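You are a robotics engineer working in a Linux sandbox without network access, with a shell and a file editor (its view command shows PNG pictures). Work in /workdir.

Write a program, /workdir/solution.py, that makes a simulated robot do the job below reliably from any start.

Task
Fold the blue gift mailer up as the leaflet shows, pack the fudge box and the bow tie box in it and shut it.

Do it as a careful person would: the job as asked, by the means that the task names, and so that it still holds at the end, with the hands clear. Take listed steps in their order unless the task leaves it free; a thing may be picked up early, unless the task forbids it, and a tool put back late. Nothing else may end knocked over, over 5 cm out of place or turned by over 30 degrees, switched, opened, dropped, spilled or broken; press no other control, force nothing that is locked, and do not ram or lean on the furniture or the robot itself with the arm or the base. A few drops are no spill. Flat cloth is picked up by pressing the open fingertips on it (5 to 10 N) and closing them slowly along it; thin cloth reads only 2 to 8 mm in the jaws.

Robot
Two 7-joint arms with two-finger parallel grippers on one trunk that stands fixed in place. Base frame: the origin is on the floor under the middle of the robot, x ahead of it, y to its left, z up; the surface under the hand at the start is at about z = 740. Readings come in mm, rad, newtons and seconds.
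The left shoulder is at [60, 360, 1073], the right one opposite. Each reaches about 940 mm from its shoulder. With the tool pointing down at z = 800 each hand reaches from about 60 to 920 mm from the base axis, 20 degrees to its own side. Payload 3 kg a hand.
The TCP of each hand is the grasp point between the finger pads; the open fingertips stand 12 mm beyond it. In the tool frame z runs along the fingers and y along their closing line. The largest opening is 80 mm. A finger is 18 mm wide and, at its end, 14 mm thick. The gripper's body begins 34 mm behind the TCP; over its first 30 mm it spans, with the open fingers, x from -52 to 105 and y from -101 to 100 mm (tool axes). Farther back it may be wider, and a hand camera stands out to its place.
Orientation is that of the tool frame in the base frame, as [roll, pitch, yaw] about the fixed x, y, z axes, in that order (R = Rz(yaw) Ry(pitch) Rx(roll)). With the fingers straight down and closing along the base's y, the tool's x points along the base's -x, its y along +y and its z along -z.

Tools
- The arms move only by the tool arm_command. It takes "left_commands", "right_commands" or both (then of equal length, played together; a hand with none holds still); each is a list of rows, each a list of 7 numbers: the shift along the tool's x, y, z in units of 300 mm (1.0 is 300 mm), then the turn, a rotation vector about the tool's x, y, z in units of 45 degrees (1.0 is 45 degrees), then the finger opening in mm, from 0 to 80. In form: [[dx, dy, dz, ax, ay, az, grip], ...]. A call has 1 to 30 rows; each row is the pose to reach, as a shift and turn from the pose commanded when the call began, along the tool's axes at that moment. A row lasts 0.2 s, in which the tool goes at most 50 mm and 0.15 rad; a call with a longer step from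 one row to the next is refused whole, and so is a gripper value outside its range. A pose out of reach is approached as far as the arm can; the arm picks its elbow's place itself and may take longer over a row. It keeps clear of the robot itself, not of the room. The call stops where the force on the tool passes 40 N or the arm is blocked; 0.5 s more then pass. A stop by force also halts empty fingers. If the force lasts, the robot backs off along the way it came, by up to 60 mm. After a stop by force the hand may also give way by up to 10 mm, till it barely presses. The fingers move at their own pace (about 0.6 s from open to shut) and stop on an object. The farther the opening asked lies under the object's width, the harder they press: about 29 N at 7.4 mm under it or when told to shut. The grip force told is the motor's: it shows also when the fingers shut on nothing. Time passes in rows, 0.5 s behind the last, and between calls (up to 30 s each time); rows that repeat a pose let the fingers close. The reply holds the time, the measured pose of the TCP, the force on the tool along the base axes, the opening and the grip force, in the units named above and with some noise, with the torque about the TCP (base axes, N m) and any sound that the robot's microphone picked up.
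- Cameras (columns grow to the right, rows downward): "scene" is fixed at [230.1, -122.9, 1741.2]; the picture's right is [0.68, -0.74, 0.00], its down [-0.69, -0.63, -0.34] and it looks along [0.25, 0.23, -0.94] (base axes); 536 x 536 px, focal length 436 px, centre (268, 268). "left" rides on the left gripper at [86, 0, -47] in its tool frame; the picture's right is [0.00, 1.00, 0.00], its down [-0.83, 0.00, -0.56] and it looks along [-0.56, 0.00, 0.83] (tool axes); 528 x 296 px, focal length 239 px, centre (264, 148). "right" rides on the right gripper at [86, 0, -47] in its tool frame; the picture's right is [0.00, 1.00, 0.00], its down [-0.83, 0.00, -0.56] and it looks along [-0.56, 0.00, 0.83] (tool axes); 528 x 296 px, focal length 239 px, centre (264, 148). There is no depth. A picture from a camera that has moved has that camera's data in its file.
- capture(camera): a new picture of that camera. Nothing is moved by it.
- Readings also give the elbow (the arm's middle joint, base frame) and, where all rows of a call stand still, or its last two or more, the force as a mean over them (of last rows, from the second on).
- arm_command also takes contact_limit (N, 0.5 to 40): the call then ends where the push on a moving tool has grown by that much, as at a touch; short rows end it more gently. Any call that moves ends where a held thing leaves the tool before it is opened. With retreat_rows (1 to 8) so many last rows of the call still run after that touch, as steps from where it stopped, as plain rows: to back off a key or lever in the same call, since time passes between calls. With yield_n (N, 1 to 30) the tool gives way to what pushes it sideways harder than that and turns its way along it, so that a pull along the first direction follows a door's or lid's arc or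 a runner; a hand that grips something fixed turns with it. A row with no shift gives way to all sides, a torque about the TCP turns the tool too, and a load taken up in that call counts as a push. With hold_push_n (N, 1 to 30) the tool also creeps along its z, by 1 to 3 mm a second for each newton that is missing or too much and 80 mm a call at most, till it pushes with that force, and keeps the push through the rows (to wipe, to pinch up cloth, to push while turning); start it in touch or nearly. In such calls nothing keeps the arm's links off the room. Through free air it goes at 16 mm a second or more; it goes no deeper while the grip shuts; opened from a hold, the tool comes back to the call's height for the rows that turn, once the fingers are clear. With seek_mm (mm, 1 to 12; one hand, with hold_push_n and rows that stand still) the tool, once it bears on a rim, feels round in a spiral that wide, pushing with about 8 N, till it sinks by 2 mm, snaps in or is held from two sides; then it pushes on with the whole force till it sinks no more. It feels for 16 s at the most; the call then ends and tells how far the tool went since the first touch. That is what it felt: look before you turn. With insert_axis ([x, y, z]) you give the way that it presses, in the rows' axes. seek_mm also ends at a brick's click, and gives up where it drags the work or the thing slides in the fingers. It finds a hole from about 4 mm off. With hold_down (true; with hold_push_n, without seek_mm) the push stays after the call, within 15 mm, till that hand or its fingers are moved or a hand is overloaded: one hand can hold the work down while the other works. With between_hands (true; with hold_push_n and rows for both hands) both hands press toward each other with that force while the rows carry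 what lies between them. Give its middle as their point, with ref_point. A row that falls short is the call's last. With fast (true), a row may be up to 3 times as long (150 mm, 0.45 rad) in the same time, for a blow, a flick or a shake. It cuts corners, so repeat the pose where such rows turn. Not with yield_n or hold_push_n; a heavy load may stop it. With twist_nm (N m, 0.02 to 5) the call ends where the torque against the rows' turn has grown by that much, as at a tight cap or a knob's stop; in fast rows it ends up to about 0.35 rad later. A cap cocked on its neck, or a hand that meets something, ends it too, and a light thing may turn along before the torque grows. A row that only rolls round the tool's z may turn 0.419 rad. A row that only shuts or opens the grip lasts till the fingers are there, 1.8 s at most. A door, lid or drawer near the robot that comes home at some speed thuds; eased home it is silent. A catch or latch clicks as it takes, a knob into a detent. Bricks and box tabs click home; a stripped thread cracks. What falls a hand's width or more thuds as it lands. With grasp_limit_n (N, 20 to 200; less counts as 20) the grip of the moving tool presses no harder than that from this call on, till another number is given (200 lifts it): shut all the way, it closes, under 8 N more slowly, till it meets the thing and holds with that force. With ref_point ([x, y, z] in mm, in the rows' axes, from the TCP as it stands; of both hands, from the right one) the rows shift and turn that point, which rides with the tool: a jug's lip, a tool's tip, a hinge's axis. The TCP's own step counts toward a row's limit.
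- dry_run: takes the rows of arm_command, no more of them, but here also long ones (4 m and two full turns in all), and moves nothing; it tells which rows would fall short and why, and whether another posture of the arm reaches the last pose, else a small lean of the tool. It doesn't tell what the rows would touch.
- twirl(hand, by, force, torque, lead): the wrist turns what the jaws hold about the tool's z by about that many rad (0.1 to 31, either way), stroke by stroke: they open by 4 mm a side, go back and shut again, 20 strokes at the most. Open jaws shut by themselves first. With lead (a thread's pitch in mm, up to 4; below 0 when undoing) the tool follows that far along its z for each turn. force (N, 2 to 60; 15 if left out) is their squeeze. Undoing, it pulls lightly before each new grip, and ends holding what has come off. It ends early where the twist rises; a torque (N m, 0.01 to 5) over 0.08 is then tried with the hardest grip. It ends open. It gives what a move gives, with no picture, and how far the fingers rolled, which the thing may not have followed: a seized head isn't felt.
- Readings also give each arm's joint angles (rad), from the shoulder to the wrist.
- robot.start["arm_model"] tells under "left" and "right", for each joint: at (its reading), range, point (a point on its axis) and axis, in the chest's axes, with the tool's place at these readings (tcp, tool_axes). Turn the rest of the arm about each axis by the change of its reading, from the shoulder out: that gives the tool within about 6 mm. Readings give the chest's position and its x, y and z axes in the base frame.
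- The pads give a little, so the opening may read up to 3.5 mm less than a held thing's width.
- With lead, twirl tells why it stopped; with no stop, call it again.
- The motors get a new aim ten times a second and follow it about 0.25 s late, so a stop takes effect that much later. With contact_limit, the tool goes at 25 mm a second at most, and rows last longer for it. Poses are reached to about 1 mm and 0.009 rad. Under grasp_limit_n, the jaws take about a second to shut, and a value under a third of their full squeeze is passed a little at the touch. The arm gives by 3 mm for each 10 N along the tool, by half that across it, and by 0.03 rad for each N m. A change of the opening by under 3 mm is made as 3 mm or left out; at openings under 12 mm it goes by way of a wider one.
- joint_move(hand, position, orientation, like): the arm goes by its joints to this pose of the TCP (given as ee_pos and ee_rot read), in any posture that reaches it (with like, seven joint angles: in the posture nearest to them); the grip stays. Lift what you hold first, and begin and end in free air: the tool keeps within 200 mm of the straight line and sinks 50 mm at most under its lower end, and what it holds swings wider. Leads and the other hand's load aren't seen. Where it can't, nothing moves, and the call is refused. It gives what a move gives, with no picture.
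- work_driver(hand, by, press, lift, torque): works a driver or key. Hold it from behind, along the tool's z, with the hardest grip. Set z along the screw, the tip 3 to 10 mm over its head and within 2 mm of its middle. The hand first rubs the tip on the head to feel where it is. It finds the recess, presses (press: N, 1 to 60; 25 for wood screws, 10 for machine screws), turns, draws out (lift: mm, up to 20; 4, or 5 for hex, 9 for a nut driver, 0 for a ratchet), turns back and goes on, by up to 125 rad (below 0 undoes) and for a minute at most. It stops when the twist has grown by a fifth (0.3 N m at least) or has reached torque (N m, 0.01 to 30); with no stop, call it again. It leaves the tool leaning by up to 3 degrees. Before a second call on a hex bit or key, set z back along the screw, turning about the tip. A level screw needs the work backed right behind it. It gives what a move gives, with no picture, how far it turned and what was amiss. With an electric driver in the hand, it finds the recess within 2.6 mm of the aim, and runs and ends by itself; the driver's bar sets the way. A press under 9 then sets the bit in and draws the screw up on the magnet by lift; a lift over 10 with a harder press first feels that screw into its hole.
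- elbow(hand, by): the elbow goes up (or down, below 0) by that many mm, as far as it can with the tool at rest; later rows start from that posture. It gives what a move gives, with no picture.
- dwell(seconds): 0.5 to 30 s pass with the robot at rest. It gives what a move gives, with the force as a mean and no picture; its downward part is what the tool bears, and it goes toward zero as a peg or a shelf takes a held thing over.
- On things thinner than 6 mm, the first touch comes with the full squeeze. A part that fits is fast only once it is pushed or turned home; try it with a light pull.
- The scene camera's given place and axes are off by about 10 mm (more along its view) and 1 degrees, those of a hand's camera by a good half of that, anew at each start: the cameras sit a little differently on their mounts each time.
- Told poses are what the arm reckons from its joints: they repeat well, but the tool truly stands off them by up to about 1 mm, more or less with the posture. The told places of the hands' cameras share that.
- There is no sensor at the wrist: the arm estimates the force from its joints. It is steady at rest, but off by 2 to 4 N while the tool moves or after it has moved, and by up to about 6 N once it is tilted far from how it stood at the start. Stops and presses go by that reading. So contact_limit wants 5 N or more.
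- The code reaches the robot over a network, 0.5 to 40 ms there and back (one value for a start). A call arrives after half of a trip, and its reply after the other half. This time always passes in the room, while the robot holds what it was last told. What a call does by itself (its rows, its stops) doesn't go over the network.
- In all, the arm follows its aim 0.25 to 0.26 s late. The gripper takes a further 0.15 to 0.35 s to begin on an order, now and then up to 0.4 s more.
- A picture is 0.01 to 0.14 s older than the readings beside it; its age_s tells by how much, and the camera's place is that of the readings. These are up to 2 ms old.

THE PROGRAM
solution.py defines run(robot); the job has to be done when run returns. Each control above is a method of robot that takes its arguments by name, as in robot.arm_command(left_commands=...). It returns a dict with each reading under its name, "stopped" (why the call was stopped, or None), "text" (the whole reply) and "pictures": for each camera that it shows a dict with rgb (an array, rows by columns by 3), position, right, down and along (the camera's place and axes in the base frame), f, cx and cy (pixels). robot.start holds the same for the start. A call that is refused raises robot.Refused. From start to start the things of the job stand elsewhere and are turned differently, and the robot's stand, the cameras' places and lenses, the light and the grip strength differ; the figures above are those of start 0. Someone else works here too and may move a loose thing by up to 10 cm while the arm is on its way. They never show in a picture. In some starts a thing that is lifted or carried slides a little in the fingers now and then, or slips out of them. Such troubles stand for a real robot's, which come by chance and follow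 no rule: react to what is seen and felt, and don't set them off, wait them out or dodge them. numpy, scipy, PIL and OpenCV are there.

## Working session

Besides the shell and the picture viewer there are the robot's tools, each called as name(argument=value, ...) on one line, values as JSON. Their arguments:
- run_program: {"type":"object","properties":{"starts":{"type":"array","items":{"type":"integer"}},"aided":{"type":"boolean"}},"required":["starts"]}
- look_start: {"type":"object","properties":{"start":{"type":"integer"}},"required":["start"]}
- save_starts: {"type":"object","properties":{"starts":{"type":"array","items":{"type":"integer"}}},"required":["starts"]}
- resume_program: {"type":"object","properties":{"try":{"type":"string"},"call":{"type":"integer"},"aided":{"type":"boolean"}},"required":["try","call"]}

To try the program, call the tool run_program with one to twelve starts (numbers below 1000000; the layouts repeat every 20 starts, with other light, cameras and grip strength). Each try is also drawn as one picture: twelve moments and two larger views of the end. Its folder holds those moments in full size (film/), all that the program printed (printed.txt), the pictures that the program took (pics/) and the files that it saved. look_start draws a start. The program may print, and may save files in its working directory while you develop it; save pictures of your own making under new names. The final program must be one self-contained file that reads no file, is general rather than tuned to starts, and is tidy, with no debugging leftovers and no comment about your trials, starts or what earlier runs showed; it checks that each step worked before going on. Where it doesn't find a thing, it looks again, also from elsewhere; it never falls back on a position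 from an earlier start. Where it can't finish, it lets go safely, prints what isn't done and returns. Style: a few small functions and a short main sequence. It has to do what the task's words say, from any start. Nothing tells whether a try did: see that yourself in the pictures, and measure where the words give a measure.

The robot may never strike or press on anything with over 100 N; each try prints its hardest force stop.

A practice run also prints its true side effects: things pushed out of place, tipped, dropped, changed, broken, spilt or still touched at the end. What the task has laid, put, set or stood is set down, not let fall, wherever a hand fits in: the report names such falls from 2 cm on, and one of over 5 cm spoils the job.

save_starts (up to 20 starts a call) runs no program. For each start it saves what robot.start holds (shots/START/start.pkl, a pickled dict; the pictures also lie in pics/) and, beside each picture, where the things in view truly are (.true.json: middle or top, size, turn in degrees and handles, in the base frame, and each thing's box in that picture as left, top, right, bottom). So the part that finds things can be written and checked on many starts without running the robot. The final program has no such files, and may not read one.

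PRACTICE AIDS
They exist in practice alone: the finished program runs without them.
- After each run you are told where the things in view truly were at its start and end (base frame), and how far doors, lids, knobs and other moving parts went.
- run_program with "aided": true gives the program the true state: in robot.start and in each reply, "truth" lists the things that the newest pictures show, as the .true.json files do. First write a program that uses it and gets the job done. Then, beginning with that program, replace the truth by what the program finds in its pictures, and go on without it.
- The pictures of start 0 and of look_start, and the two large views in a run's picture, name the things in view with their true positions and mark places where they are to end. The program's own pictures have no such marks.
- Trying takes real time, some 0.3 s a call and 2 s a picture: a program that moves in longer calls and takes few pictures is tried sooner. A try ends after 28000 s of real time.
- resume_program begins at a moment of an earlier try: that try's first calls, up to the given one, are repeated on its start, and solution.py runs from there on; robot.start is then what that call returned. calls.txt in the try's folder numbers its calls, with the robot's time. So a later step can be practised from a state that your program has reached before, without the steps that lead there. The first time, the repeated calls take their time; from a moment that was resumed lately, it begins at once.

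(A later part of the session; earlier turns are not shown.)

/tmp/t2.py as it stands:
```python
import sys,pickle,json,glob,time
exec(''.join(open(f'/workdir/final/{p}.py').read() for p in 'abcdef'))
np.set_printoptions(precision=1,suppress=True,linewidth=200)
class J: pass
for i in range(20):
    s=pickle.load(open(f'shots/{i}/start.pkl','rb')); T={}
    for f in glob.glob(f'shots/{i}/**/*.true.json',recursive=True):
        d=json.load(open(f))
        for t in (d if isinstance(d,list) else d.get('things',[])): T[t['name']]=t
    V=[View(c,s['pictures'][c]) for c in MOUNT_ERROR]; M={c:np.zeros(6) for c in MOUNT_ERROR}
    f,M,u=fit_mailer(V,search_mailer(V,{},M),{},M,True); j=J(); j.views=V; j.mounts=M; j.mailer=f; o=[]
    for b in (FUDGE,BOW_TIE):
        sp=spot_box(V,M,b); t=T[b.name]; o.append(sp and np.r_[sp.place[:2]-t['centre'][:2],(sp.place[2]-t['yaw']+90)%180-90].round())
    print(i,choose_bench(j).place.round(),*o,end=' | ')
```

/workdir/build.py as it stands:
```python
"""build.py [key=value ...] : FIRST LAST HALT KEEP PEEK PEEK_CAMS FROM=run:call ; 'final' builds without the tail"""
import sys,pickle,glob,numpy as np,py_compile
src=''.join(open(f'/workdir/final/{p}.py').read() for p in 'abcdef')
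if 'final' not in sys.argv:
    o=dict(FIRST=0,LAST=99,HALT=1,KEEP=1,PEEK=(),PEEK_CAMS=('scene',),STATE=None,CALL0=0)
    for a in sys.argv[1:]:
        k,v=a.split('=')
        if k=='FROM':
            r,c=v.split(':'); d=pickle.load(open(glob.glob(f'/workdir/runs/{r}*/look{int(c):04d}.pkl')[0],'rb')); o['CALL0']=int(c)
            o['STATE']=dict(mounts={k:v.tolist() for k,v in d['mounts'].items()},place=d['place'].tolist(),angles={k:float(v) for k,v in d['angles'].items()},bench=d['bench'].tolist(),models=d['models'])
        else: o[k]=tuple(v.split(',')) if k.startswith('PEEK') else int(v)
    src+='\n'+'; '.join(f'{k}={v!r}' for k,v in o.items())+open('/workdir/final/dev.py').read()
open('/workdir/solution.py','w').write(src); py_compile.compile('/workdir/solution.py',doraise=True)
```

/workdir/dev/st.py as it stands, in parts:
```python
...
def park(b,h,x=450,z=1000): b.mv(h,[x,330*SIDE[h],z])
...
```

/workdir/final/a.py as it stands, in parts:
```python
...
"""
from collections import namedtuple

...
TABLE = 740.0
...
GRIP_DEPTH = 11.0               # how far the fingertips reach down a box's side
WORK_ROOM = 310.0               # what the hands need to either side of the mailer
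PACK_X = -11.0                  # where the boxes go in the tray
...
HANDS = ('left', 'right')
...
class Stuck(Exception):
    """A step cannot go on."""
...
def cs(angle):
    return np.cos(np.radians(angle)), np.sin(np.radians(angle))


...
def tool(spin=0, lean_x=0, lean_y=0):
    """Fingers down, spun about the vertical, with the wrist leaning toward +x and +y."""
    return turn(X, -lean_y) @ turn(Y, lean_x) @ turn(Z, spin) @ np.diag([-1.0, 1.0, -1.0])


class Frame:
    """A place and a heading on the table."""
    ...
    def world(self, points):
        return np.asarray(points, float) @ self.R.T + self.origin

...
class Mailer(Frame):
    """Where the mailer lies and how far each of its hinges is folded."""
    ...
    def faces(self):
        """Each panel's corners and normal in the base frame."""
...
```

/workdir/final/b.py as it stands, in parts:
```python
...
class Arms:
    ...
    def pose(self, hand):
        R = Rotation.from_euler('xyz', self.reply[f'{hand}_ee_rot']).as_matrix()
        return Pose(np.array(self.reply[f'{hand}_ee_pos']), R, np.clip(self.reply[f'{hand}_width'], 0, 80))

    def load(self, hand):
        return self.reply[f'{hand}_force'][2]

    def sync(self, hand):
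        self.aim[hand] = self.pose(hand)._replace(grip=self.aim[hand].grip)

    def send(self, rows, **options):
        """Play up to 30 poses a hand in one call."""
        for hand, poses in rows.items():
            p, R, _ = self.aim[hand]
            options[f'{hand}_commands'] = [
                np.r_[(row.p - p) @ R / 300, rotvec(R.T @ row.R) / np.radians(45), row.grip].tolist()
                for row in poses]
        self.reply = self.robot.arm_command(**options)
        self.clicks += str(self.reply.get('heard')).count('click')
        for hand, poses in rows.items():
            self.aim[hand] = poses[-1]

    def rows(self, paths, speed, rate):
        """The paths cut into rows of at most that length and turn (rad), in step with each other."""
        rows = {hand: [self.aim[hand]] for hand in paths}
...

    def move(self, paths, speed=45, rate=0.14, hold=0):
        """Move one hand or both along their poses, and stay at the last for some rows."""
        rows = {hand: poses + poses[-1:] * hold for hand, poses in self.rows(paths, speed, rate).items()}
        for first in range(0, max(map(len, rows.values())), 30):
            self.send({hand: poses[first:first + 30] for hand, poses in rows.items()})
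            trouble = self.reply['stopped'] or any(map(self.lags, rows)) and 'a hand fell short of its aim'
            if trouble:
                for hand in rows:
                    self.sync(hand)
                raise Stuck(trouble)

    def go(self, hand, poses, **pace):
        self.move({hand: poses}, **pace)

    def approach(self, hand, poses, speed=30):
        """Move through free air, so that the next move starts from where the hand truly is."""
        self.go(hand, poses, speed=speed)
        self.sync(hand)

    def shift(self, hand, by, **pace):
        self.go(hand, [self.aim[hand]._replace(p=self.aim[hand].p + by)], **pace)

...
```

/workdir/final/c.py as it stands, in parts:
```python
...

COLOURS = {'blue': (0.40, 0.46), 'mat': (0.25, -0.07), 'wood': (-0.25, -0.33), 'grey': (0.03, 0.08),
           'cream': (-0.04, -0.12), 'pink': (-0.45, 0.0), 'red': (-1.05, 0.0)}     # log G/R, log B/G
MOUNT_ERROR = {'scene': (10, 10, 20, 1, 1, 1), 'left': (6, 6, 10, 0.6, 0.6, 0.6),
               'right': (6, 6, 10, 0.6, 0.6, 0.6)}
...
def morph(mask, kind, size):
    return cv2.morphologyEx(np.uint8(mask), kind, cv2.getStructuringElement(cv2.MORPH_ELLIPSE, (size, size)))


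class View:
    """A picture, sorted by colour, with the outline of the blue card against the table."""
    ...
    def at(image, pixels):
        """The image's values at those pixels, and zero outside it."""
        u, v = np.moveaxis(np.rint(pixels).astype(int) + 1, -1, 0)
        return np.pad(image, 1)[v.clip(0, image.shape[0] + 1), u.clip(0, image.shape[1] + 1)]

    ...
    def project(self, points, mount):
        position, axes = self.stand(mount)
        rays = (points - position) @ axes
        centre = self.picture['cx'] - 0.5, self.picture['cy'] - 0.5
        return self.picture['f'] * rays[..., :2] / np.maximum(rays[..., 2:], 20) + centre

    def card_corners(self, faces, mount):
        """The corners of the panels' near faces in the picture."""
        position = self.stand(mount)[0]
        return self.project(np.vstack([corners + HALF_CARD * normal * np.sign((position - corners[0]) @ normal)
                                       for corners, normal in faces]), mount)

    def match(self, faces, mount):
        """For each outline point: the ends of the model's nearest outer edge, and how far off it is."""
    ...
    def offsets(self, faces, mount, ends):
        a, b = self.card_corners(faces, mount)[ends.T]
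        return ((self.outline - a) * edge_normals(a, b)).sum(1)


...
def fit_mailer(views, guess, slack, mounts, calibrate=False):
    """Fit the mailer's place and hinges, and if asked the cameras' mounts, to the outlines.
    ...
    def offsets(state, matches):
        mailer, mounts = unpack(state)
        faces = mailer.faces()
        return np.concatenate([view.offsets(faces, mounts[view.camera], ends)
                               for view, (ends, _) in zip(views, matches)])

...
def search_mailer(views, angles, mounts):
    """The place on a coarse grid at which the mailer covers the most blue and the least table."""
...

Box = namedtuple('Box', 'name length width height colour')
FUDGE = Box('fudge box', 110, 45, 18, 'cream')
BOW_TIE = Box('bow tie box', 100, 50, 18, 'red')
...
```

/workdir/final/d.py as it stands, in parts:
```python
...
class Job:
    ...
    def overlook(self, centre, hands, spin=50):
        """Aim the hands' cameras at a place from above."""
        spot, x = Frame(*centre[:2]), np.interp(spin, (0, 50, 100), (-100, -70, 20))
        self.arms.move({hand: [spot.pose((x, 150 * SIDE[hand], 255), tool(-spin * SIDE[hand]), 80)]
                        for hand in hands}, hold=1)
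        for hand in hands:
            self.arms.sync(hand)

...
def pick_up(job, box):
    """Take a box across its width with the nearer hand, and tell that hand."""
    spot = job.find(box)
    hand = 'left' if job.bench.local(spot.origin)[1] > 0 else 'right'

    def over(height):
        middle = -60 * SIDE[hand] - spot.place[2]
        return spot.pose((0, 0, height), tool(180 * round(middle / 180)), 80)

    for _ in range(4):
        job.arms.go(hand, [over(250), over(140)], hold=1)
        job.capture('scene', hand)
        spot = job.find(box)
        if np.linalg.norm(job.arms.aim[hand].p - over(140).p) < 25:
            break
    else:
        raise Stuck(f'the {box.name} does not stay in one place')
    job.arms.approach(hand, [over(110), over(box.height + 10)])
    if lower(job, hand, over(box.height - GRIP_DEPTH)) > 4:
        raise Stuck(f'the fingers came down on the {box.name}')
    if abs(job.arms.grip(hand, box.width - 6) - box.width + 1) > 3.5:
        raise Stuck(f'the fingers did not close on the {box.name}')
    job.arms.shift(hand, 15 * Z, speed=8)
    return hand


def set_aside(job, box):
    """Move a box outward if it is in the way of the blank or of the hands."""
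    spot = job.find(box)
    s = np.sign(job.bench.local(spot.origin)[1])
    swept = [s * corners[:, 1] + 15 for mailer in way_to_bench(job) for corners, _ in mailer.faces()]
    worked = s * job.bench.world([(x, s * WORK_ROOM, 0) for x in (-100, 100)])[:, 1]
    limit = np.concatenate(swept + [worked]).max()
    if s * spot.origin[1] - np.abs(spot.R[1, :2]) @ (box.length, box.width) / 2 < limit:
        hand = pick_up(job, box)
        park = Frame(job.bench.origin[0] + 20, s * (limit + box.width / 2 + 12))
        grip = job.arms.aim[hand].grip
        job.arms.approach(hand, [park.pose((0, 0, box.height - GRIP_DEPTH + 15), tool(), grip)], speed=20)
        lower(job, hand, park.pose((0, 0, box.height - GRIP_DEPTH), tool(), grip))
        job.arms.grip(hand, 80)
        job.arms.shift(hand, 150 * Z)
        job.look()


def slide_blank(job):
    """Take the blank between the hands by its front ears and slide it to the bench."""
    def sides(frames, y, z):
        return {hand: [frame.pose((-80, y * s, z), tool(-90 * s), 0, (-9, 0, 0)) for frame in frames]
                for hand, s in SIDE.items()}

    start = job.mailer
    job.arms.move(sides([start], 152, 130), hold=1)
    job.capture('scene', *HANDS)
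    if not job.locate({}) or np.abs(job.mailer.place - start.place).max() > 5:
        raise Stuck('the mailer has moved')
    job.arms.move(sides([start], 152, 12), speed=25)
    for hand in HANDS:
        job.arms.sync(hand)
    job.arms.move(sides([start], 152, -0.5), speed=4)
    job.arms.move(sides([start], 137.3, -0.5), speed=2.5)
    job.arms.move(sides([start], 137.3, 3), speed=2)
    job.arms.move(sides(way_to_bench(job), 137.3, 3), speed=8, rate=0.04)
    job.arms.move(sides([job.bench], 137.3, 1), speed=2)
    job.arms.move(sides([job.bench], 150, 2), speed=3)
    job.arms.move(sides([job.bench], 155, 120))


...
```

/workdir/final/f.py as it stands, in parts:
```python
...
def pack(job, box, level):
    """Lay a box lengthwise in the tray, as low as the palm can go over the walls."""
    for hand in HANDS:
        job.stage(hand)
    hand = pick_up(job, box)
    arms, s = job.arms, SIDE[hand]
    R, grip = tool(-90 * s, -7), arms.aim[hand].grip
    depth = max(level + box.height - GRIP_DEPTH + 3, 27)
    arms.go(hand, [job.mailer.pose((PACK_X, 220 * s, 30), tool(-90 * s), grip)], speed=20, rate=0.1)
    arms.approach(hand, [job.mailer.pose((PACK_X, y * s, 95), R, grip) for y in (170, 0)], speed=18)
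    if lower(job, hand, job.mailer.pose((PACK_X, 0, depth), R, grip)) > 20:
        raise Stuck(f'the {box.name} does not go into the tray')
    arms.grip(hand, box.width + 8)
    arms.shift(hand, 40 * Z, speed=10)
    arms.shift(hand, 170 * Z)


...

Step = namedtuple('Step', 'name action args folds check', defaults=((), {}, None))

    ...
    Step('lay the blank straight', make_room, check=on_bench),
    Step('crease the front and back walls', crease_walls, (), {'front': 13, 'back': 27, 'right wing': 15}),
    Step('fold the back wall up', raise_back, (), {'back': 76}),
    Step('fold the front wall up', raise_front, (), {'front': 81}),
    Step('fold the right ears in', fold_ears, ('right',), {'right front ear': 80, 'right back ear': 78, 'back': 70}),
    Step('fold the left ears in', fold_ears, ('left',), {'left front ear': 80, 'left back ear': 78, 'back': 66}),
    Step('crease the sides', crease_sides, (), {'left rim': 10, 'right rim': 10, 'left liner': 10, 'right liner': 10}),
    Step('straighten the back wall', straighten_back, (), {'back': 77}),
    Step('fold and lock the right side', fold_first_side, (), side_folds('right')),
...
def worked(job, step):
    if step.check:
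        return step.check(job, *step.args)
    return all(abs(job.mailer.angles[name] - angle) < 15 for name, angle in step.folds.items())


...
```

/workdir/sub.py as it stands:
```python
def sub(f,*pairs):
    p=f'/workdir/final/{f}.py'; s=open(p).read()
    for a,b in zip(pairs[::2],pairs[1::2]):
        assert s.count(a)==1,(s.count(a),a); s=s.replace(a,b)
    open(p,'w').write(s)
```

View /tmp/m.png

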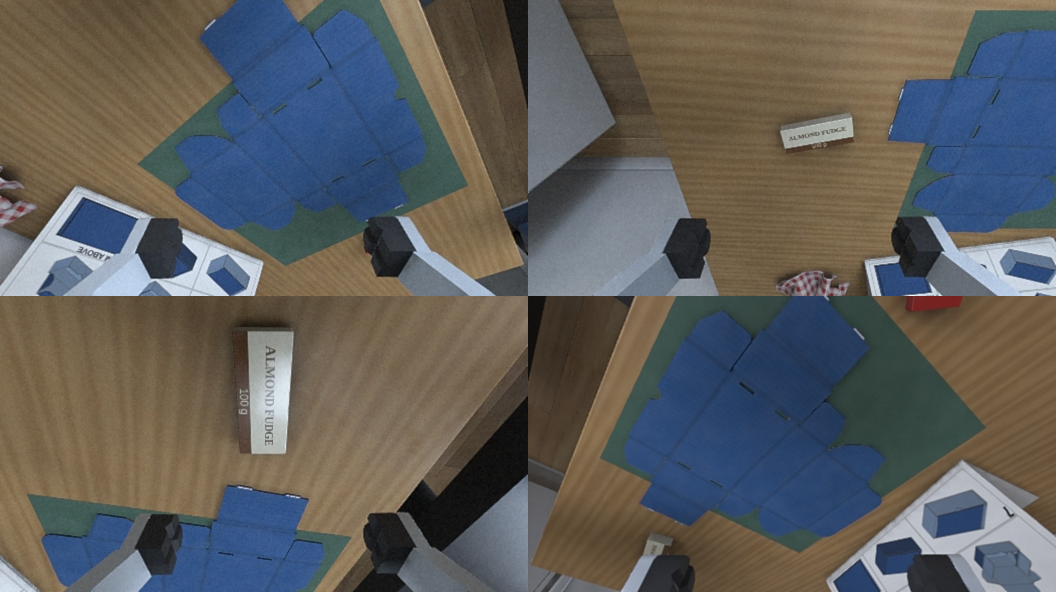

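```bash
cd /workdir; cat > ld.py <<'E'
import json,glob,pickle,cv2,numpy as np
np.set_printoptions(precision=2,suppress=True,linewidth=200)
def pic(f):
    d=json.load(open(f[:-4]+'.json')); d['rgb']=cv2.imread(f)[:,:,::-1].copy(); return d
def start(i):
    s=pickle.load(open(f'/workdir/shots/{i}/start.pkl','rb')); T={}
    for f in glob.glob(f'/workdir/shots/{i}/**/*.true.json',recursive=True):
        d=json.load(open(f))
        for t in (d if isinstance(d,list) else d.get('things',[])): T[t['name']]=t
    return s,T
SRC=''.join(open(f'/workdir/final/{p}.py').read() for p in 'abcdef')
E
cat > /tmp/t3.py <<'E'
import sys; sys.path.insert(0,'/workdir')
from ld import *; exec(SRC)
tiles=[]
def one(v,M,T):
    row=[]
    for b in (FUDGE,BOW_TIE):
        t=T[b.name]; F=Frame(*t['centre'][:2],t['yaw']); G=np.mgrid[-75:75,-45:45,18:19][...,0].transpose(2,1,0); u=np.float32(v.project(F.world(G),M[v.camera]))
        im=cv2.remap(v.rgb,u[...,0],u[...,1],cv2.INTER_LINEAR); row.append(im)
        ch=lambda p:np.log((p[...,1:]+3)/(p[...,:2]+3)); cast=np.mean([np.median(ch(v.rgb[v.masks[n]]),0)-COLOURS[n] for n in ('blue','mat','wood')],0)
        st=lambda a,b:(lambda p:np.r_[ch(p)-cast,p.mean()/v.rgb[v.masks['wood']].mean()])(np.median(im[a:b,35:115].reshape(-1,3),0))
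        print(*([st(26,31),st(42,48),st(59,64)] if b is FUDGE else [st(26,64)]),end=' ')
    print(); tiles.append(np.vstack(row))
for i in (3,8,9,10,11,12,14,18):
    s,T=start(i); V=[View(c,s['pictures'][c]) for c in MOUNT_ERROR]; M={c:np.zeros(6) for c in MOUNT_ERROR}
    f,M,u=fit_mailer(V,search_mailer(V,{},M),{},M,True); one(V[0],M,T)
d=pickle.load(open('runs/081_start12/look0010.pkl','rb')); one(View('right',pic('runs/081_start12/pics/026_right.png')),d['mounts'],start(12)[1])
cv2.imwrite('/tmp/m.png',np.hstack(tiles)[...,::-1])
E
python3 /tmp/t3.py
```

```text
[-0.23 -0.31  0.94] [-0.09 -0.09  1.45] [-0.07 -0.09  1.48] [-1.05 -0.05  0.77] 
[-0.37 -0.35  0.57] [-0.05 -0.06  1.71] [-0.04 -0.06  1.77] [-1.12 -0.02  0.74] 
[-0.37 -0.34  0.5 ] [-0.04 -0.06  1.33] [-0.04 -0.05  1.43] [-1.04 -0.05  0.83] 
[-0.26 -0.18  0.81] [-0.04 -0.06  1.92] [-0.04 -0.06  1.9 ] [-0.93  0.01  0.75] 
[-0.34 -0.33  0.5 ] [-0.04 -0.07  1.48] [-0.04 -0.06  1.52] [-0.87  0.    0.82] 
[-0.21 -0.18  0.88] [-0.08 -0.09  1.41] [-0.05 -0.06  1.78] [-1.07 -0.03  0.75] 
[-0.28 -0.23  0.82] [-0.05 -0.06  2.1 ] [-0.05 -0.07  2.05] [-0.84 -0.09  0.78] 
[-0.36 -0.38  0.56] [-0.04 -0.07  1.65] [-0.04 -0.06  1.72] [-0.92 -0.08  0.76] 
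[-0.25 -0.16  0.72] [-0.04 -0.04  1.85] [-0.03 -0.    2.09] [-0.07 -0.02  0.  ] [ WARN:0@13.649] global loadsave.cpp:1063 imwrite_ Unsupported depth image for selected encoder is fallbacked to CV_8U.
```

View /tmp/m.png

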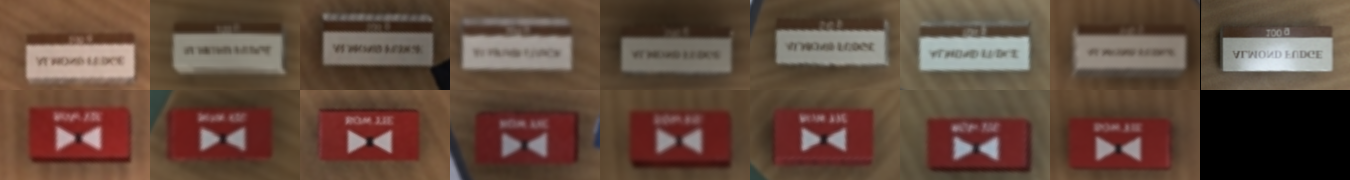

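```bash
cd /workdir; python3 - <<'E'
from sub import sub
s=open('final/c.py').read(); s=s[:s.index("Box = namedtuple")]+'''Box = namedtuple('Box', 'name length width height colour colour_width')
FUDGE = Box('fudge box', 110, 45, 18, 'white', 34)
BOW_TIE = Box('bow tie box', 100, 50, 18, 'red', 50)
PLAN = np.mgrid[150:820:2.5, -680:680:2.5, 0:1][..., 0].transpose(1, 2, 0)


def patches(view, mount, colour, height):
    """The borders of the patches of one colour, laid on a level plane."""
    plan = view.at(view.masks[colour], view.project(PLAN + (TABLE + height) * Z, mount))
    plan = morph(morph(plan, cv2.MORPH_CLOSE, 7), cv2.MORPH_OPEN, 5)
    contours = cv2.findContours(plan, cv2.RETR_EXTERNAL, cv2.CHAIN_APPROX_SIMPLE)[0]
    return [np.float32(PLAN[c[:, 0, 1], c[:, 0, 0], :2]) for c in contours]


def spot_box(views, mounts, box):
    """The frame, x along its length, of a box that stands free, or None."""
    ring = np.clip([(*cs(a), 1) for a in range(0, 360, 10)], -0.7, 0.7) / 0.7
    ring *= (box.length / 2 + 18, box.width / 2 + 22, box.height)
    found = []
    for view in views:
        for border in patches(view, mounts[view.camera], box.colour, 0.75 * box.height):
            centre, size, yaw = cv2.minAreaRect(border)
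            spot = Frame(*centre, yaw + 90 * (size[0] < size[1]))
            miss = abs(max(size) - box.length) + abs(min(size) - box.colour_width)
            around = view.at(view.table | view.masks['blue'], view.project(spot.world(ring), mounts[view.camera]))
            if miss < 28 and around.mean() > 0.8:
                found.append((miss + 12 * (view.camera == 'scene'), *spot.place))
    return Frame(*min(found)[1:]) if found else None


'''
open('final/c.py','w').write(s)
sub('c',"""'wood': (-0.25, -0.33), 'grey': (0.03, 0.08),
           'cream': (-0.04, -0.12), 'pink': (-0.45, 0.0), 'red': (-1.05, 0.0)}     # log G/R, log B/G""","""'wood': (-0.25, -0.33),
           'white': (0.02, 0.03), 'red': (-0.8, 0.0)}       # log G/R and log B/G""")
sub('a',"WORK_ROOM = 310.0","WORK_ROOM = 305.0")
E
sed -i 's/print(i,choose_bench(j).place.round(),/print(i,/' /tmp/t2.py; python3 /tmp/t2.py; python3 - <<'E'
from ld import *; exec(SRC)
d=pickle.load(open('runs/081_start12/look0010.pkl','rb'))
for n in ('023_right','026_right','011_scene'):
    s=spot_box([View(n[4:],pic(f'runs/081_start12/pics/{n}.png'))],d['mounts'],FUDGE); print(s and s.place)
E
python3 build.py
```

```text
0 None [ -2. -11.  -0.] | 1 [-0.  4. -3.] [-3. -1.  1.] | 2 None [-2. -9.  1.] | 3 [-11.  14.  -2.] [-2.  4.  1.] | 4 None [ 3. -5.  1.] | 5 [-0. -1. -1.] [ 3. -6.  2.] | 6 [2. 5. 5.] [-2. -2. -0.] | 7 None [ 5. -3.  1.] | 8 [-4.  3.  0.] [ 1. -4. -0.] | 9 [-3.  3.  1.] [-7. -4.  1.] | 10 [4. 7. 1.] [ 4. -1. -0.] | 11 [-8.  2.  0.] [-4. -4. -1.] | 12 [-2.  5. -1.] [ 2. -2.  0.] | 13 [ 1. -1.  1.] [-2. -4. -2.] | 14 [ 3. -3. -1.] [ 1. -8.  0.] | 15 [ 2.  4. -2.] None | 16 None [ 1. -1.  1.] | 17 [-4.  2. -1.] [ 1. -3. -1.] | 18 [5. 8. 1.] [ 7. -7.  1.] | 19 None None | [ 474.82 -343.52  101.89]
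[ 475.1  -340.48  101.31]
None
```

run_program(starts=[12], aided=true)

```text
start 12: the program ran to its end; ended at 475 s after 283 calls; force stops 0; side effects: post box flap is still touched; post box right side is still touched; post box right inner is still touched; picture: runs/082_start12/film.png
truly, at the start (base frame, mm): blue gift mailer middle [453.0, 1.0, 741.0], turned -92.0 degrees; fudge box middle [481.0, -343.0, 749.0], turned 102.0 degrees; blue gift mailer inside top [457.0, 1.0, 743.0], turned -92.0 degrees; bow tie box middle [493.0, 328.0, 749.0], turned 135.0 degrees; blue gift mailer left inner wall middle [459.0, 195.0, 741.0], turned to 0.0 degrees (shut 90.0, open 0.0); blue gift mailer left back ear middle [543.0, 114.0, 741.0], turned to 0.0 degrees (shut 90.0, open 0.0); blue gift mailer left wall top middle [458.0, 161.0, 741.0], turned to 0.0 degrees (shut 90.0, open 0.0); blue gift mailer left outer wall middle [457.0, 126.0, 741.0], turned to -0.0 degrees (shut 90.0, open 0.0); blue gift mailer right inner wall middle [448.0, -193.0, 741.0], turned to 0.0 degrees (shut 90.0, open 0.0); blue gift mailer left lid wing middle [631.0, 101.0, 741.0], turned to 0.0 degrees (shut 90.0, open 0.0); blue gift mailer right lid wing middle [625.0, -109.0, 741.0], turned to 0.0 degrees (shut 90.0, open 0.0); blue gift mailer right back ear middle [537.0, -116.0, 741.0], turned to 0.0 degrees (shut 90.0, open 0.0); blue gift mailer right wall top middle [449.0, -159.0, 741.0], turned to 0.0 degrees (shut 90.0, open 0.0); blue gift mailer right outer wall middle [450.0, -124.0, 741.0], turned to -0.0 degrees (shut 90.0, open 0.0); blue gift mailer left front ear middle [370.0, 118.0, 741.0], turned to -0.0 degrees (shut 90.0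, open 0.0); blue gift mailer back wall middle [541.0, -1.0, 741.0], turned to -0.0 degrees (shut 90.0, open 0.0)
truly, at the end (base frame, mm): blue gift mailer middle [453.0, 0.0, 742.0], turned -92.0 degrees; fudge box middle [467.0, -340.0, 749.0], turned 0.0 degrees; blue gift mailer inside top [457.0, 0.0, 743.0], turned -92.0 degrees; blue gift mailer right inner wall middle [451.0, -78.0, 780.0], turned to 111.1 degrees (shut 90.0, open 0.0); blue gift mailer right outer wall middle [450.0, -93.0, 773.0], turned to 89.4 degrees (shut 90.0, open 0.0); blue gift mailer right front ear middle [412.0, -88.0, 777.0], turned to 89.3 degrees (shut 90.0, open 0.0); blue gift mailer right wall top middle [450.0, -91.0, 807.0], turned to 49.9 degrees (shut 90.0, open 0.0); blue gift mailer tuck flap middle [504.0, -1.0, 942.0], turned to 0.3 degrees (shut 90.0, open 0.0); blue gift mailer right back ear middle [482.0, -91.0, 772.0], turned to 89.5 degrees (shut 90.0, open 0.0); blue gift mailer front wall middle [390.0, 3.0, 772.0], turned to 77.9 degrees (shut 90.0, open 0.0); blue gift mailer right lid wing middle [499.0, -106.0, 860.0], turned to 15.1 degrees (shut 90.0, open 0.0); blue gift mailer lid middle [509.0, -1.0, 860.0], turned to 4.1 degrees (shut 90.0, open 0.0); blue gift mailer back wall middle [511.0, -2.0, 773.0], turned to 88.8 degrees (shut 90.0, open 0.0); blue gift mailer left lid wing middle [512.0, 104.0, 860.0], turned to 0.2 degrees (shut 90.0, open 0.0); blue gift mailer left front ear middle [418.0, 96.0, 776.0], turned to 79.5 degrees (shut 90.0, open 0.0); blue gift mailer left back ear middle [490.0, 95.0, 772.0], turned to 75.6 degrees (shut 90.0, open 0.0)
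truly, parts that move: blue gift mailer left inner wall turns from 90 (shut) to 0 (open) degrees: 0 at the start, 0 to 33.9 on the way, 12.9 at the end; blue gift mailer left back ear turns from 90 (shut) to 0 (open) degrees: 0 at the start, -3.7 to 132.4 on the way, 75.6 at the end; blue gift mailer left wall top turns from 90 (shut) to 0 (open) degrees: 0 at the start, -0.5 to 12.2 on the way, -0.5 at the end; blue gift mailer left outer wall turns from 90 (shut) to 0 (open) degrees: -0 at the start, -0 to 2.1 on the way, 0.2 at the end; blue gift mailer right inner wall turns from 90 (shut) to 0 (open) degrees: 0 at the start, 0 to 111.1 on the way, 111.1 at the end; blue gift mailer left lid wing turns from 90 (shut) to 0 (open) degrees: 0 at the start, 0 to 0.2 on the way, 0.2 at the end; blue gift mailer right lid wing turns from 90 (shut) to 0 (open) degrees: 0 at the start, -3.3 to 68 on the way, 15.1 at the end; blue gift mailer right back ear turns from 90 (shut) to 0 (open) degrees: 0 at the start, -1.1 to 129.6 on the way, 89.5 at the end
Trouble while trying to fold and lock the right side: stopped in row 3 (right hand): the held thing left the tool; the commanded pose is now the measured one
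```

```bash
cd /workdir; grep -v '#' runs/082_start12/log.txt | cut -c1-200; grep '#' runs/082_start12/log.txt | tail -8
```

```text
survey [0.01] bench [450.  -0.  -0.] {'scene': [-1.9, 2.7, 6.7, -0.4, -0.1, 0.2], 'left': [-4.8, -4.5, 9.4, 0.3, 0.1, 0.7], 'right': [-0.3, 4.4, -3.8, -0.1, -0.3, 0.3]}
 look 10 [0.02] err [-0.4, 0.8, 0.1] [453.0, 1.0] -2 t0  | off: 
 look 35 [0.02] err [-0.4, 0.5, 0.1] [453.0, 1.0] -2 t0  | off: 
 look 53 [0.03] err [-0.5, 0.2, 0.1] [453.0, 1.0] -2 t0  | off: 
 look 57 [0.02] err [-0.5, 0.5, 0.1] [453.0, 1.0] -2 t0  | off: 
STEP 0 lay the blank straight ok call 57 t 66
 look 108 [0.02, 0.02] err [-0.7, 0.9, 0.1] [456.0, 1.0] -2 t0 Rwi=16 | off: 
STEP 1 crease the front and back walls ok call 108 t 165
 look 118 [0.02] err [-0.3, -0.1, 0.2] [456.0, 1.0] -2 t0 ba=28 fr=18 | off: 
 look 132 [0.02, 0.36] err [-1.4, 0.3, 0.0] [457.0, 2.0] -2 t0 Rwi=16 | off: 
STEP 2 fold the back wall up ok call 132 t 205
 look 156 [0.01, 0.02] err [-1.3, 0.5, -0.3] [460.0, 1.0] -1 t0 Rwi=16 | off: 
STEP 3 fold the front wall up ok call 156 t 245
 look 166 [0.01] err [-0.7, -0.7, -0.3] [460.0, 2.0] -1 t0 ba=74 fr=83 Rwi=16 | off: 
 look 188 [0.0, 0.06] err [-0.9, -0.1, -0.4] [460.0, 2.0] -1 t0 Rbe=74 Rfe=80 Rwi=16 | off: 
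STEP 4 fold the right ears in ok call 188 t 307
 look 197 [0.02] err [-1.1, 0.8, 0.0] [458.0, 1.0] -2 t0 ba=64 fr=83 Rbe=74 Rfe=80 Rwi=16 | off: 
 look 219 [0.0, 0.06] err [-0.8, -0.3, -0.6] [458.0, 2.0] -1 t0 Lbe=76 Lfe=80 Rbe=74 Rfe=80 Rwi=16 | off: 
STEP 5 fold the left ears in ok call 219 t 373
 look 232 [0.01, 0.01] err [-0.7, 0.8, -0.7] [458.0, 1.0] -1 t0 Lbe=76 Lfe=80 Lli=13 Rbe=74 Rfe=80 Rli=13 Rwi=16 | off: Lli-9 Lri+9 Rli-7 Rri+7
STEP 6 crease the sides ok call 232 t 395
 look 242 [0.0] err [-0.6, -0.4, -0.2] [457.0, 1.0] -2 t0 ba=64 fr=80 Lbe=76 Lfe=80 Lli=13 Rbe=74 Rfe=80 | off: Lli-9 Lri+9
 look 255 [0.01, 0.01] err [-1.0, 0.3, -0.1] [457.0, 1.0] -2 t0 Lbe=76 Lfe=80 Lli=13 Rbe=74 Rfe=80 Rli=13 Rwi=16 | off: Lli-9 Rli-7 Rri+7
STEP 7 straighten the back wall ok call 255 t 429
 look 266 [0.01] err [-0.8, 0.1, -0.4] [455.0, 1.0] -2 t0 ba=76 fr=80 Lbe=76 Lfe=80 Rbe=74 Rfe=80 Rli=13 Rwi=16 | off: Rli-6
TROUBLE stopped in row 3 (right hand): the held thing left the tool; the commanded pose is now the measured one
   [453.0, 0.0] -2 t0 ba=89 fr=78 Lbe=76 Lfe=80 li=4 Rbe=90 Rfe=89 Rli=111 Rwi=15 Rwa=89 Rri=50
  # 273 raise_side:925<fold_first_side:980 l[3, 3, 11]w3 r[1, 2, 0]w80  
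  # 274 approach:248<roll_liner:945<fold_first_side:981 l[4, 0, 11]w3 r[0, 2, -1]w52  
  # 275 roll_liner:946<fold_first_side:981 l[4, 0, 11]w3 r[0, 1, -2]w80  
  # 276 roll_liner:947<fold_first_side:981 l[4, 0, 10]w3 r[-1, 0, 0]w56  
  # 277 swing_held:972<<lambda>:981<roll_liner:949 l[2, 0, 11]w3 r[0, 0, 1]w56  
  # 278 roll_liner:951<fold_first_side:981 l[2, 2, 13]w3 r[1, 1, 3]w42  
  # 279 roll_liner:951<fold_first_side:981 l[2, 2, 13]w3 r[0, 3, 6]w29  
  # 280 roll_liner:951<fold_first_side:981 l[3, -5, 2]w3 r[0, 3, 4]w21  stopped in row 3 (right hand): the held thing left the tool; the commanded pose is now the
```

```bash
cd /workdir; python3 - <<'E'
from sub import sub
s=open('final/b.py').read(); a=s.index("    def move(self"); b=s.index("    def go(self")
open('final/b.py','w').write(s[:a]+'''    def move(self, paths, speed=45, rate=0.14, hold=0, carrying=False):
        """Move one hand or both along their poses, and stay at the last for some rows.

        Card that slides off the pads ends a call like a dropped load, so such a stop only
        counts while carrying.
        """
        rows = {hand: poses + poses[-1:] * hold for hand, poses in self.rows(paths, speed, rate).items()}
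        while any(rows.values()):
            self.send({hand: poses[:30] for hand, poses in rows.items()})
            stop = self.reply['stopped']
            slid = re.search(r'row (\\d+).*left the tool', stop or '')
            if stop and (carrying or not slid):
                raise Stuck(stop)
            if any(map(self.lags, rows)):
                raise Stuck('a hand fell short of its aim')
            rows = {hand: poses[max(int(slid[1]) - 1, 1) if slid else 30:] for hand, poses in rows.items()}

'''+s[b:])
sub('b',"""            self.aim[hand] = poses[-1]
""","""            self.aim[hand] = poses[-1]
        if self.reply['stopped']:
            self.sync(*HANDS)
""","""    def sync(self, hand):
        self.aim[hand] = self.pose(hand)._replace(grip=self.aim[hand].grip)""","""    def sync(self, *hands):
        for hand in hands:
            self.aim[hand] = self.pose(hand)._replace(grip=self.aim[hand].grip)""")
sub('a',"from collections","import re\nfrom collections")
sub('d',"""        for hand in hands:
            self.arms.sync(hand)""","        self.arms.sync(*hands)","""    for hand in HANDS:
        job.arms.sync(hand)""","    job.arms.sync(*HANDS)",
"job.arms.shift(hand, 15 * Z, speed=8)","job.arms.shift(hand, 15 * Z, speed=8, carrying=True)",
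"job.arms.approach(hand, [park.pose((0, 0, box.height - GRIP_DEPTH + 15), tool(), grip)], speed=20)","job.arms.go(hand, [park.pose((0, 0, box.height - GRIP_DEPTH + 15), tool(), grip)], speed=20, carrying=True)")
sub('e',"""    for hand in HANDS:
        job.arms.sync(hand)""","    job.arms.sync(*HANDS)")
sub('f',"speed=20, rate=0.1)","speed=20, rate=0.1, carrying=True)","arms.approach(hand, [job.mailer.pose((PACK_X, y * s, 95), R, grip) for y in (170, 0)], speed=18)","arms.go(hand, [job.mailer.pose((PACK_X, y * s, 95), R, grip) for y in (170, 0)], speed=18, carrying=True)",
"{'left rim': 10, 'right rim': 10, 'left liner': 10, 'right liner': 10})","{'left liner': 13, 'right liner': 13}, 6)",
"{'back': 77})","{'back': 77}, 6)","{'front': 13, 'back': 27, 'right wing': 15})","{'front': 18, 'back': 28, 'right wing': 16}, 10)",
"'name action args folds check', defaults=((), {}, None))","'name action args folds tolerance check', defaults=((), {}, 14, None))",
"'right back ear': 78, 'back': 70","'right back ear': 75, 'back': 66","'left back ear': 78, 'back': 66","'left back ear': 75, 'back': 65",
"- angle) < 15 for","- angle) < step.tolerance for")
E
python3 build.py FROM=082:255 FIRST=8; sed -n 255p runs/082_start12/calls.txt
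```

```text
255 429.3 s capture
```

resume_program(try="082_start12", call=255, aided=true)

```text
start 12: the program ran to its end; ended at 920 s after 290 calls; force stops 0; side effects: fudge box was let fall 2 cm into its place; picture: runs/083_start12/film.png
truly, at the start (base frame, mm): blue gift mailer middle [453.0, 1.0, 741.0], turned -92.0 degrees; fudge box middle [481.0, -343.0, 749.0], turned 102.0 degrees; blue gift mailer inside top [457.0, 1.0, 743.0], turned -92.0 degrees; bow tie box middle [493.0, 328.0, 749.0], turned 135.0 degrees; blue gift mailer left inner wall middle [459.0, 195.0, 741.0], turned to 0.0 degrees (shut 90.0, open 0.0); blue gift mailer left back ear middle [543.0, 114.0, 741.0], turned to 0.0 degrees (shut 90.0, open 0.0); blue gift mailer left wall top middle [458.0, 161.0, 741.0], turned to 0.0 degrees (shut 90.0, open 0.0); blue gift mailer left outer wall middle [457.0, 126.0, 741.0], turned to -0.0 degrees (shut 90.0, open 0.0); blue gift mailer right inner wall middle [448.0, -193.0, 741.0], turned to 0.0 degrees (shut 90.0, open 0.0); blue gift mailer left lid wing middle [631.0, 101.0, 741.0], turned to 0.0 degrees (shut 90.0, open 0.0); blue gift mailer right lid wing middle [625.0, -109.0, 741.0], turned to 0.0 degrees (shut 90.0, open 0.0); blue gift mailer right back ear middle [537.0, -116.0, 741.0], turned to 0.0 degrees (shut 90.0, open 0.0); blue gift mailer right wall top middle [449.0, -159.0, 741.0], turned to 0.0 degrees (shut 90.0, open 0.0); blue gift mailer right outer wall middle [450.0, -124.0, 741.0], turned to -0.0 degrees (shut 90.0, open 0.0); blue gift mailer left front ear middle [370.0, 118.0, 741.0], turned to -0.0 degrees (shut 90.0, open 0.0); blue gift mailer back wall middle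 [541.0, -1.0, 741.0], turned to -0.0 degrees (shut 90.0, open 0.0)
truly, at the end (base frame, mm): blue gift mailer right wall top middle [431.0, -91.0, 805.0], turned to 78.4 degrees (shut 90.0, open 0.0); blue gift mailer left wall top middle [441.0, 89.0, 804.0], turned to 94.9 degrees (shut 90.0, open 0.0); blue gift mailer right lid wing middle [433.0, -83.0, 779.0], turned to 89.1 degrees (shut 90.0, open 0.0); blue gift mailer right outer wall middle [431.0, -94.0, 773.0], turned to 89.7 degrees (shut 90.0, open 0.0); blue gift mailer right inner wall middle [431.0, -87.0, 775.0], turned to 100.8 degrees (shut 90.0, open 0.0); blue gift mailer left lid wing middle [442.0, 82.0, 779.0], turned to 88.0 degrees (shut 90.0, open 0.0); blue gift mailer left outer wall middle [442.0, 93.0, 773.0], turned to 89.6 degrees (shut 90.0, open 0.0); blue gift mailer left inner wall middle [441.0, 86.0, 773.0], turned to 85.5 degrees (shut 90.0, open 0.0); blue gift mailer lid middle [437.0, -1.0, 802.0], turned to 91.4 degrees (shut 90.0, open 0.0); blue gift mailer front wall middle [379.0, 2.0, 773.0], turned to 89.4 degrees (shut 90.0, open 0.0); blue gift mailer tuck flap middle [383.0, 2.0, 772.0], turned to 88.2 degrees (shut 90.0, open 0.0); blue gift mailer back wall middle [492.0, -4.0, 773.0], turned to 91.0 degrees (shut 90.0, open 0.0)
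truly, parts that move: blue gift mailer left inner wall turns from 90 (shut) to 0 (open) degrees: 0 at the start, 0 to 101.5 on the way, 85.5 at the end; blue gift mailer left back ear turns from 90 (shut) to 0 (open) degrees: 0 at the start, -3.6 to 134.6 on the way, 89.5 at the end; blue gift mailer left wall top turns from 90 (shut) to 0 (open) degrees: 0 at the start, -0.5 to 99.3 on the way, 94.9 at the end; blue gift mailer left outer wall turns from 90 (shut) to 0 (open) degrees: -0 at the start, -0.1 to 90.4 on the way, 89.6 at the end; blue gift mailer right inner wall turns from 90 (shut) to 0 (open) degrees: 0 at the start, 0 to 123 on the way, 100.8 at the end; blue gift mailer left lid wing turns from 90 (shut) to 0 (open) degrees: 0 at the start, 0 to 147 on the way, 88 at the end; blue gift mailer right lid wing turns from 90 (shut) to 0 (open) degrees: 0 at the start, -3.6 to 147.4 on the way, 89.1 at the end; blue gift mailer right back ear turns from 90 (shut) to 0 (open) degrees: 0 at the start, -1.1 to 127.9 on the way, 89.5 at the end
done
```

```bash
cd /workdir; grep -v '#' runs/083_start12/log.txt | cut -c1-200; grep '#' runs/083_start12/log.txt | tail -4;  grep 'push' runs/083_start12/log.txt
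```

```text
 look 260 [0.01] err [-0.8, 0.2, -0.1] [457.0, 2.0] -2 t0 Lbe=77 Lfe=81 Lli=14 Rbe=73 Rfe=80 Rli=13 Rwi=15 | off: Lli-10 Rli-7 Rri+7
 look 270 [0.0] err [-1.7, -0.3, 0.1] [457.0, 2.0] -2 t0 ba=75 fr=81 Lbe=77 Lfe=81 Rbe=73 Rfe=80 Rli=13 Rwi=15 | off: Rbe-3 Rli-6
 look 319 [0.0, 0.08] err [-1.0, 0.3, -0.1] [456.0, 2.0] -2 t0 Lbe=77 Lfe=81 Lli=14 Rbe=90 Rfe=90 Rli=101 Rwi=15 Rwa=90 Rri=79 | off: Lli-10 Lri+9 Rli-12 Rri+9
STEP 8 fold and lock the right side ok call 319 t 536
 look 329 [0.01] err [-1.4, -0.4, -1.1] [455.0, 2.0] -2 t2 ba=89 fr=90 Lbe=77 Lfe=81 Rli=101 Rwi=15 Rwa=90 Rri=79 | off: Rli-12 Rri+9
 look 364 [0.0, 0.1] err [-2.1, 0.5, -0.7] [455.0, 1.0] -2 t0 ba=89 fr=89 Lbe=90 Lfe=90 Lli=90 Lwa=90 Lri=90 Rli=101 Rwi=15 Rwa=90 Rri=78 | off: Lri-3 Rli-12 Rri+9
STEP 9 fold and lock the left side ok call 364 t 614
 look 373 [0.0] err [-2.4, -0.1, -0.1] [454.0, 1.0] -3 t0 ba=89 fr=89 Lli=90 Lwa=90 Lri=90 Rli=101 Rwi=15 Rwa=90 Rri=78 | off: Lri-3 Rli-12 Rri+9
 look 391 [0.01, 0.06] err [-2.7, -0.1, -0.0] [454.0, 1.0] -3 t0 ba=90 fr=89 Lli=90 Lwi=84 Lwa=90 Lri=90 Rli=101 Rwi=15 Rwa=90 Rri=78 | off: Lri-3 Rli-12 Rri+9
STEP 10 fold the left wing ok call 391 t 663
 look 400 [0.03] err [-1.4, 1.0, -0.1] [452.0, 1.0] -3 t1 ba=90 fr=89 Lli=90 Lwi=84 Lwa=90 Lri=90 Rli=101 Rwi=15 Rwa=90 Rri=78 | off: Lri-3 Rli-12 Rri+8
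 look 418 [0.02, 0.06] err [-2.5, 0.4, -0.1] [452.0, 1.0] -3 t0 ba=90 fr=89 Lli=90 Lwi=84 Lwa=90 Lri=90 Rli=101 Rwi=85 Rwa=90 Rri=78 | off: Lri-3 Rli-12 Rri+8
STEP 11 fold the right wing ok call 418 t 712
 look 428 [0.02] err [-2.6, 0.3, -0.1] [452.0, -1.0] -3 t0 ba=90 fr=89 Lli=90 Lwi=84 Lwa=90 Lri=90 Rli=101 Rwi=84 Rwa=90 Rri=78 | off: Lri-3 Rli-12 Rri+8
 look 446 [0.0, 0.01] err [-1.2, 0.2, 0.2] [451.0, -2.0] -4 t0 ba=90 fr=89 Lli=90 Lwi=84 Lwa=90 Lri=90 li=-58 Rli=101 Rwi=84 Rwa=90 Rri=78 fl=65 | off: Lri-4 Rli-12 Rri+8
STEP 12 fold the flap ok call 446 t 761
 look 473 [0.0] err [-1.2, 0.5, -0.7] [444.0, -2.0] -3 t0 ba=90 fr=89 Lli=90 Lwi=84 Lwa=90 Lri=90 li=-55 Rli=101 Rwi=84 Rwa=90 Rri=78 fl=65 | off: Lri-4 Rli-12 Rri+8
STEP 13 pack the fudge box ok call 473 t 798
 look 497 [0.0] err [-1.2, 0.5, -0.0] [437.0, -1.0] -3 t0 ba=90 fr=89 Lli=90 Lwi=84 Lwa=90 Lri=90 li=-55 Rli=101 Rwi=84 Rwa=90 Rri=78 fl=65 | off: Lri-4 Rli-12 Rri+7
STEP 14 pack the bow tie box ok call 497 t 832
 look 507 [0.0] err [-1.5, 0.7, -0.0] [437.0, -1.0] -3 t0 ba=90 fr=89 Lli=90 Lwi=84 Lwa=90 Lri=90 li=-55 Rli=101 Rwi=84 Rwa=90 Rri=78 fl=65 | off: Lri-4 Rli-12 Rri+7
 look 521 [0.0, 0.36] err [-1.0, 0.6, -0.5] [436.0, -1.0] -3 t0 ba=91 fr=89 Lli=86 Lwi=87 Lwa=90 Lri=95 li=38 Rli=101 Rwi=88 Rwa=90 Rri=78 fl=65 | off: Lli+4 Lwi-4 Lri-9 Rli-12 Rwi-4 Rri+7
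STEP 15 lower the lid ok call 521 t 877
 look 531 [0.0] err [-1.3, 0.3, -0.3] [436.0, -1.0] -3 t0 ba=91 fr=89 Lli=86 Lwi=87 Lwa=90 Lri=95 li=38 Rli=101 Rwi=88 Rwa=90 Rri=78 fl=65 | off: Lli+4 Lwi-4 Lri-9 Rli-12 Rwi-4 Rri+7
 look 545 [0.0, 0.1] err [-1.1, 0.2, -0.4] [436.0, -1.0] -3 t0 ba=91 fr=89 Lli=86 Lwi=88 Lwa=90 Lri=95 li=91 Rli=101 Rwi=89 Rwa=90 Rri=78 fl=88 | off: Lli+4 Lwi-5 Lri-10 Rli-12 Rwi-6 Rri+6
STEP 16 shut the lid ok call 545 t 919
  # 539 shift:262<let_go:308<release:565 l[2, 0, 0]w44 r[-1, 1, -1]w60  
  # 540 posture:290<stage:562<release:566 l[2, -1, -1]w44 r[-1, 1, 0]w60  
  # 541 posture:292<stage:562<release:566 l[-1, 2, 0]w44 r[0, 0, 0]w60  
  # 542 overlook:504<look:542 l[0, 1, -1]w80 r[-1, 2, 0]w80  
  # 302 push:281<press_home:966<fold_first_side:992 l[2, -1, 10]w3 r[1, -3, 26]w9  
  # 303 push:281<press_home:969<fold_first_side:992 l[2, 1, 10]w3 r[1, -3, 26]w9 click, click 
  # 345 push:281<press_home:966<fold_second_side:1001 l[-5, -1, 29]w19 r[2, 1, 10]w3  
  # 346 push:281<press_home:969<fold_second_side:1001 l[-4, -2, 26]w18 r[1, 1, 9]w3  
  # 347 push:281<press_home:969<fold_second_side:1001 l[-3, 6, 25]w10 r[0, 1, 9]w3  
  # 348 push:281<press_home:969<fold_second_side:1001 l[-1, 10, 29]w10 r[1, 1, 9]w3 click, click 
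```

```bash
cd /workdir; cat > ov.py <<'E'
"""ov.py run call cams... : overlay of fit residuals (x5) on a look"""
import sys
from ld import *; exec(SRC)
d=pickle.load(open(glob.glob(f'runs/{sys.argv[1]}*/look{int(sys.argv[2]):04d}.pkl')[0],'rb')); m=Mailer(d['place'],d['angles']); out=[]
for c in sys.argv[3:]:
    v=View(c,d['pics'][c]); F=m.faces(); M=d['mounts'][c]; e,dist=v.match(F,M); r=v.offsets(F,M,e); C=v.card_corners(F,M)
    lo=np.maximum(C.min(0)-12,0).astype(int); hi=(C.max(0)+12).astype(int); crop=d['pics'][c]['rgb'][lo[1]:hi[1],lo[0]:hi[0],::-1]; k=560/max(crop.shape[:2])
    im=cv2.resize(np.uint8(np.clip(crop*1.5,0,255)),None,fx=k,fy=k,interpolation=cv2.INTER_CUBIC); P=lambda p:tuple(np.int32((p-lo+.5)*k-.5).tolist())
    for a,b in np.unique(e,axis=0): cv2.line(im,P(C[a]),P(C[b]),(255,255,255),1)
    for p,n,x in zip(v.outline,v.outward,r): cv2.line(im,P(p-n*x),P(p+n*np.clip(x,-4,4)*3),(0,0,255) if x>0 else (0,255,255),1)
    t=np.zeros((562,562,3),np.uint8); t[:im.shape[0],:im.shape[1]]=im; out.append(t)
cv2.imwrite('/tmp/m.png',np.hstack(out))
E
python3 ov.py 083 391 left right
```

```text
(no output)
```

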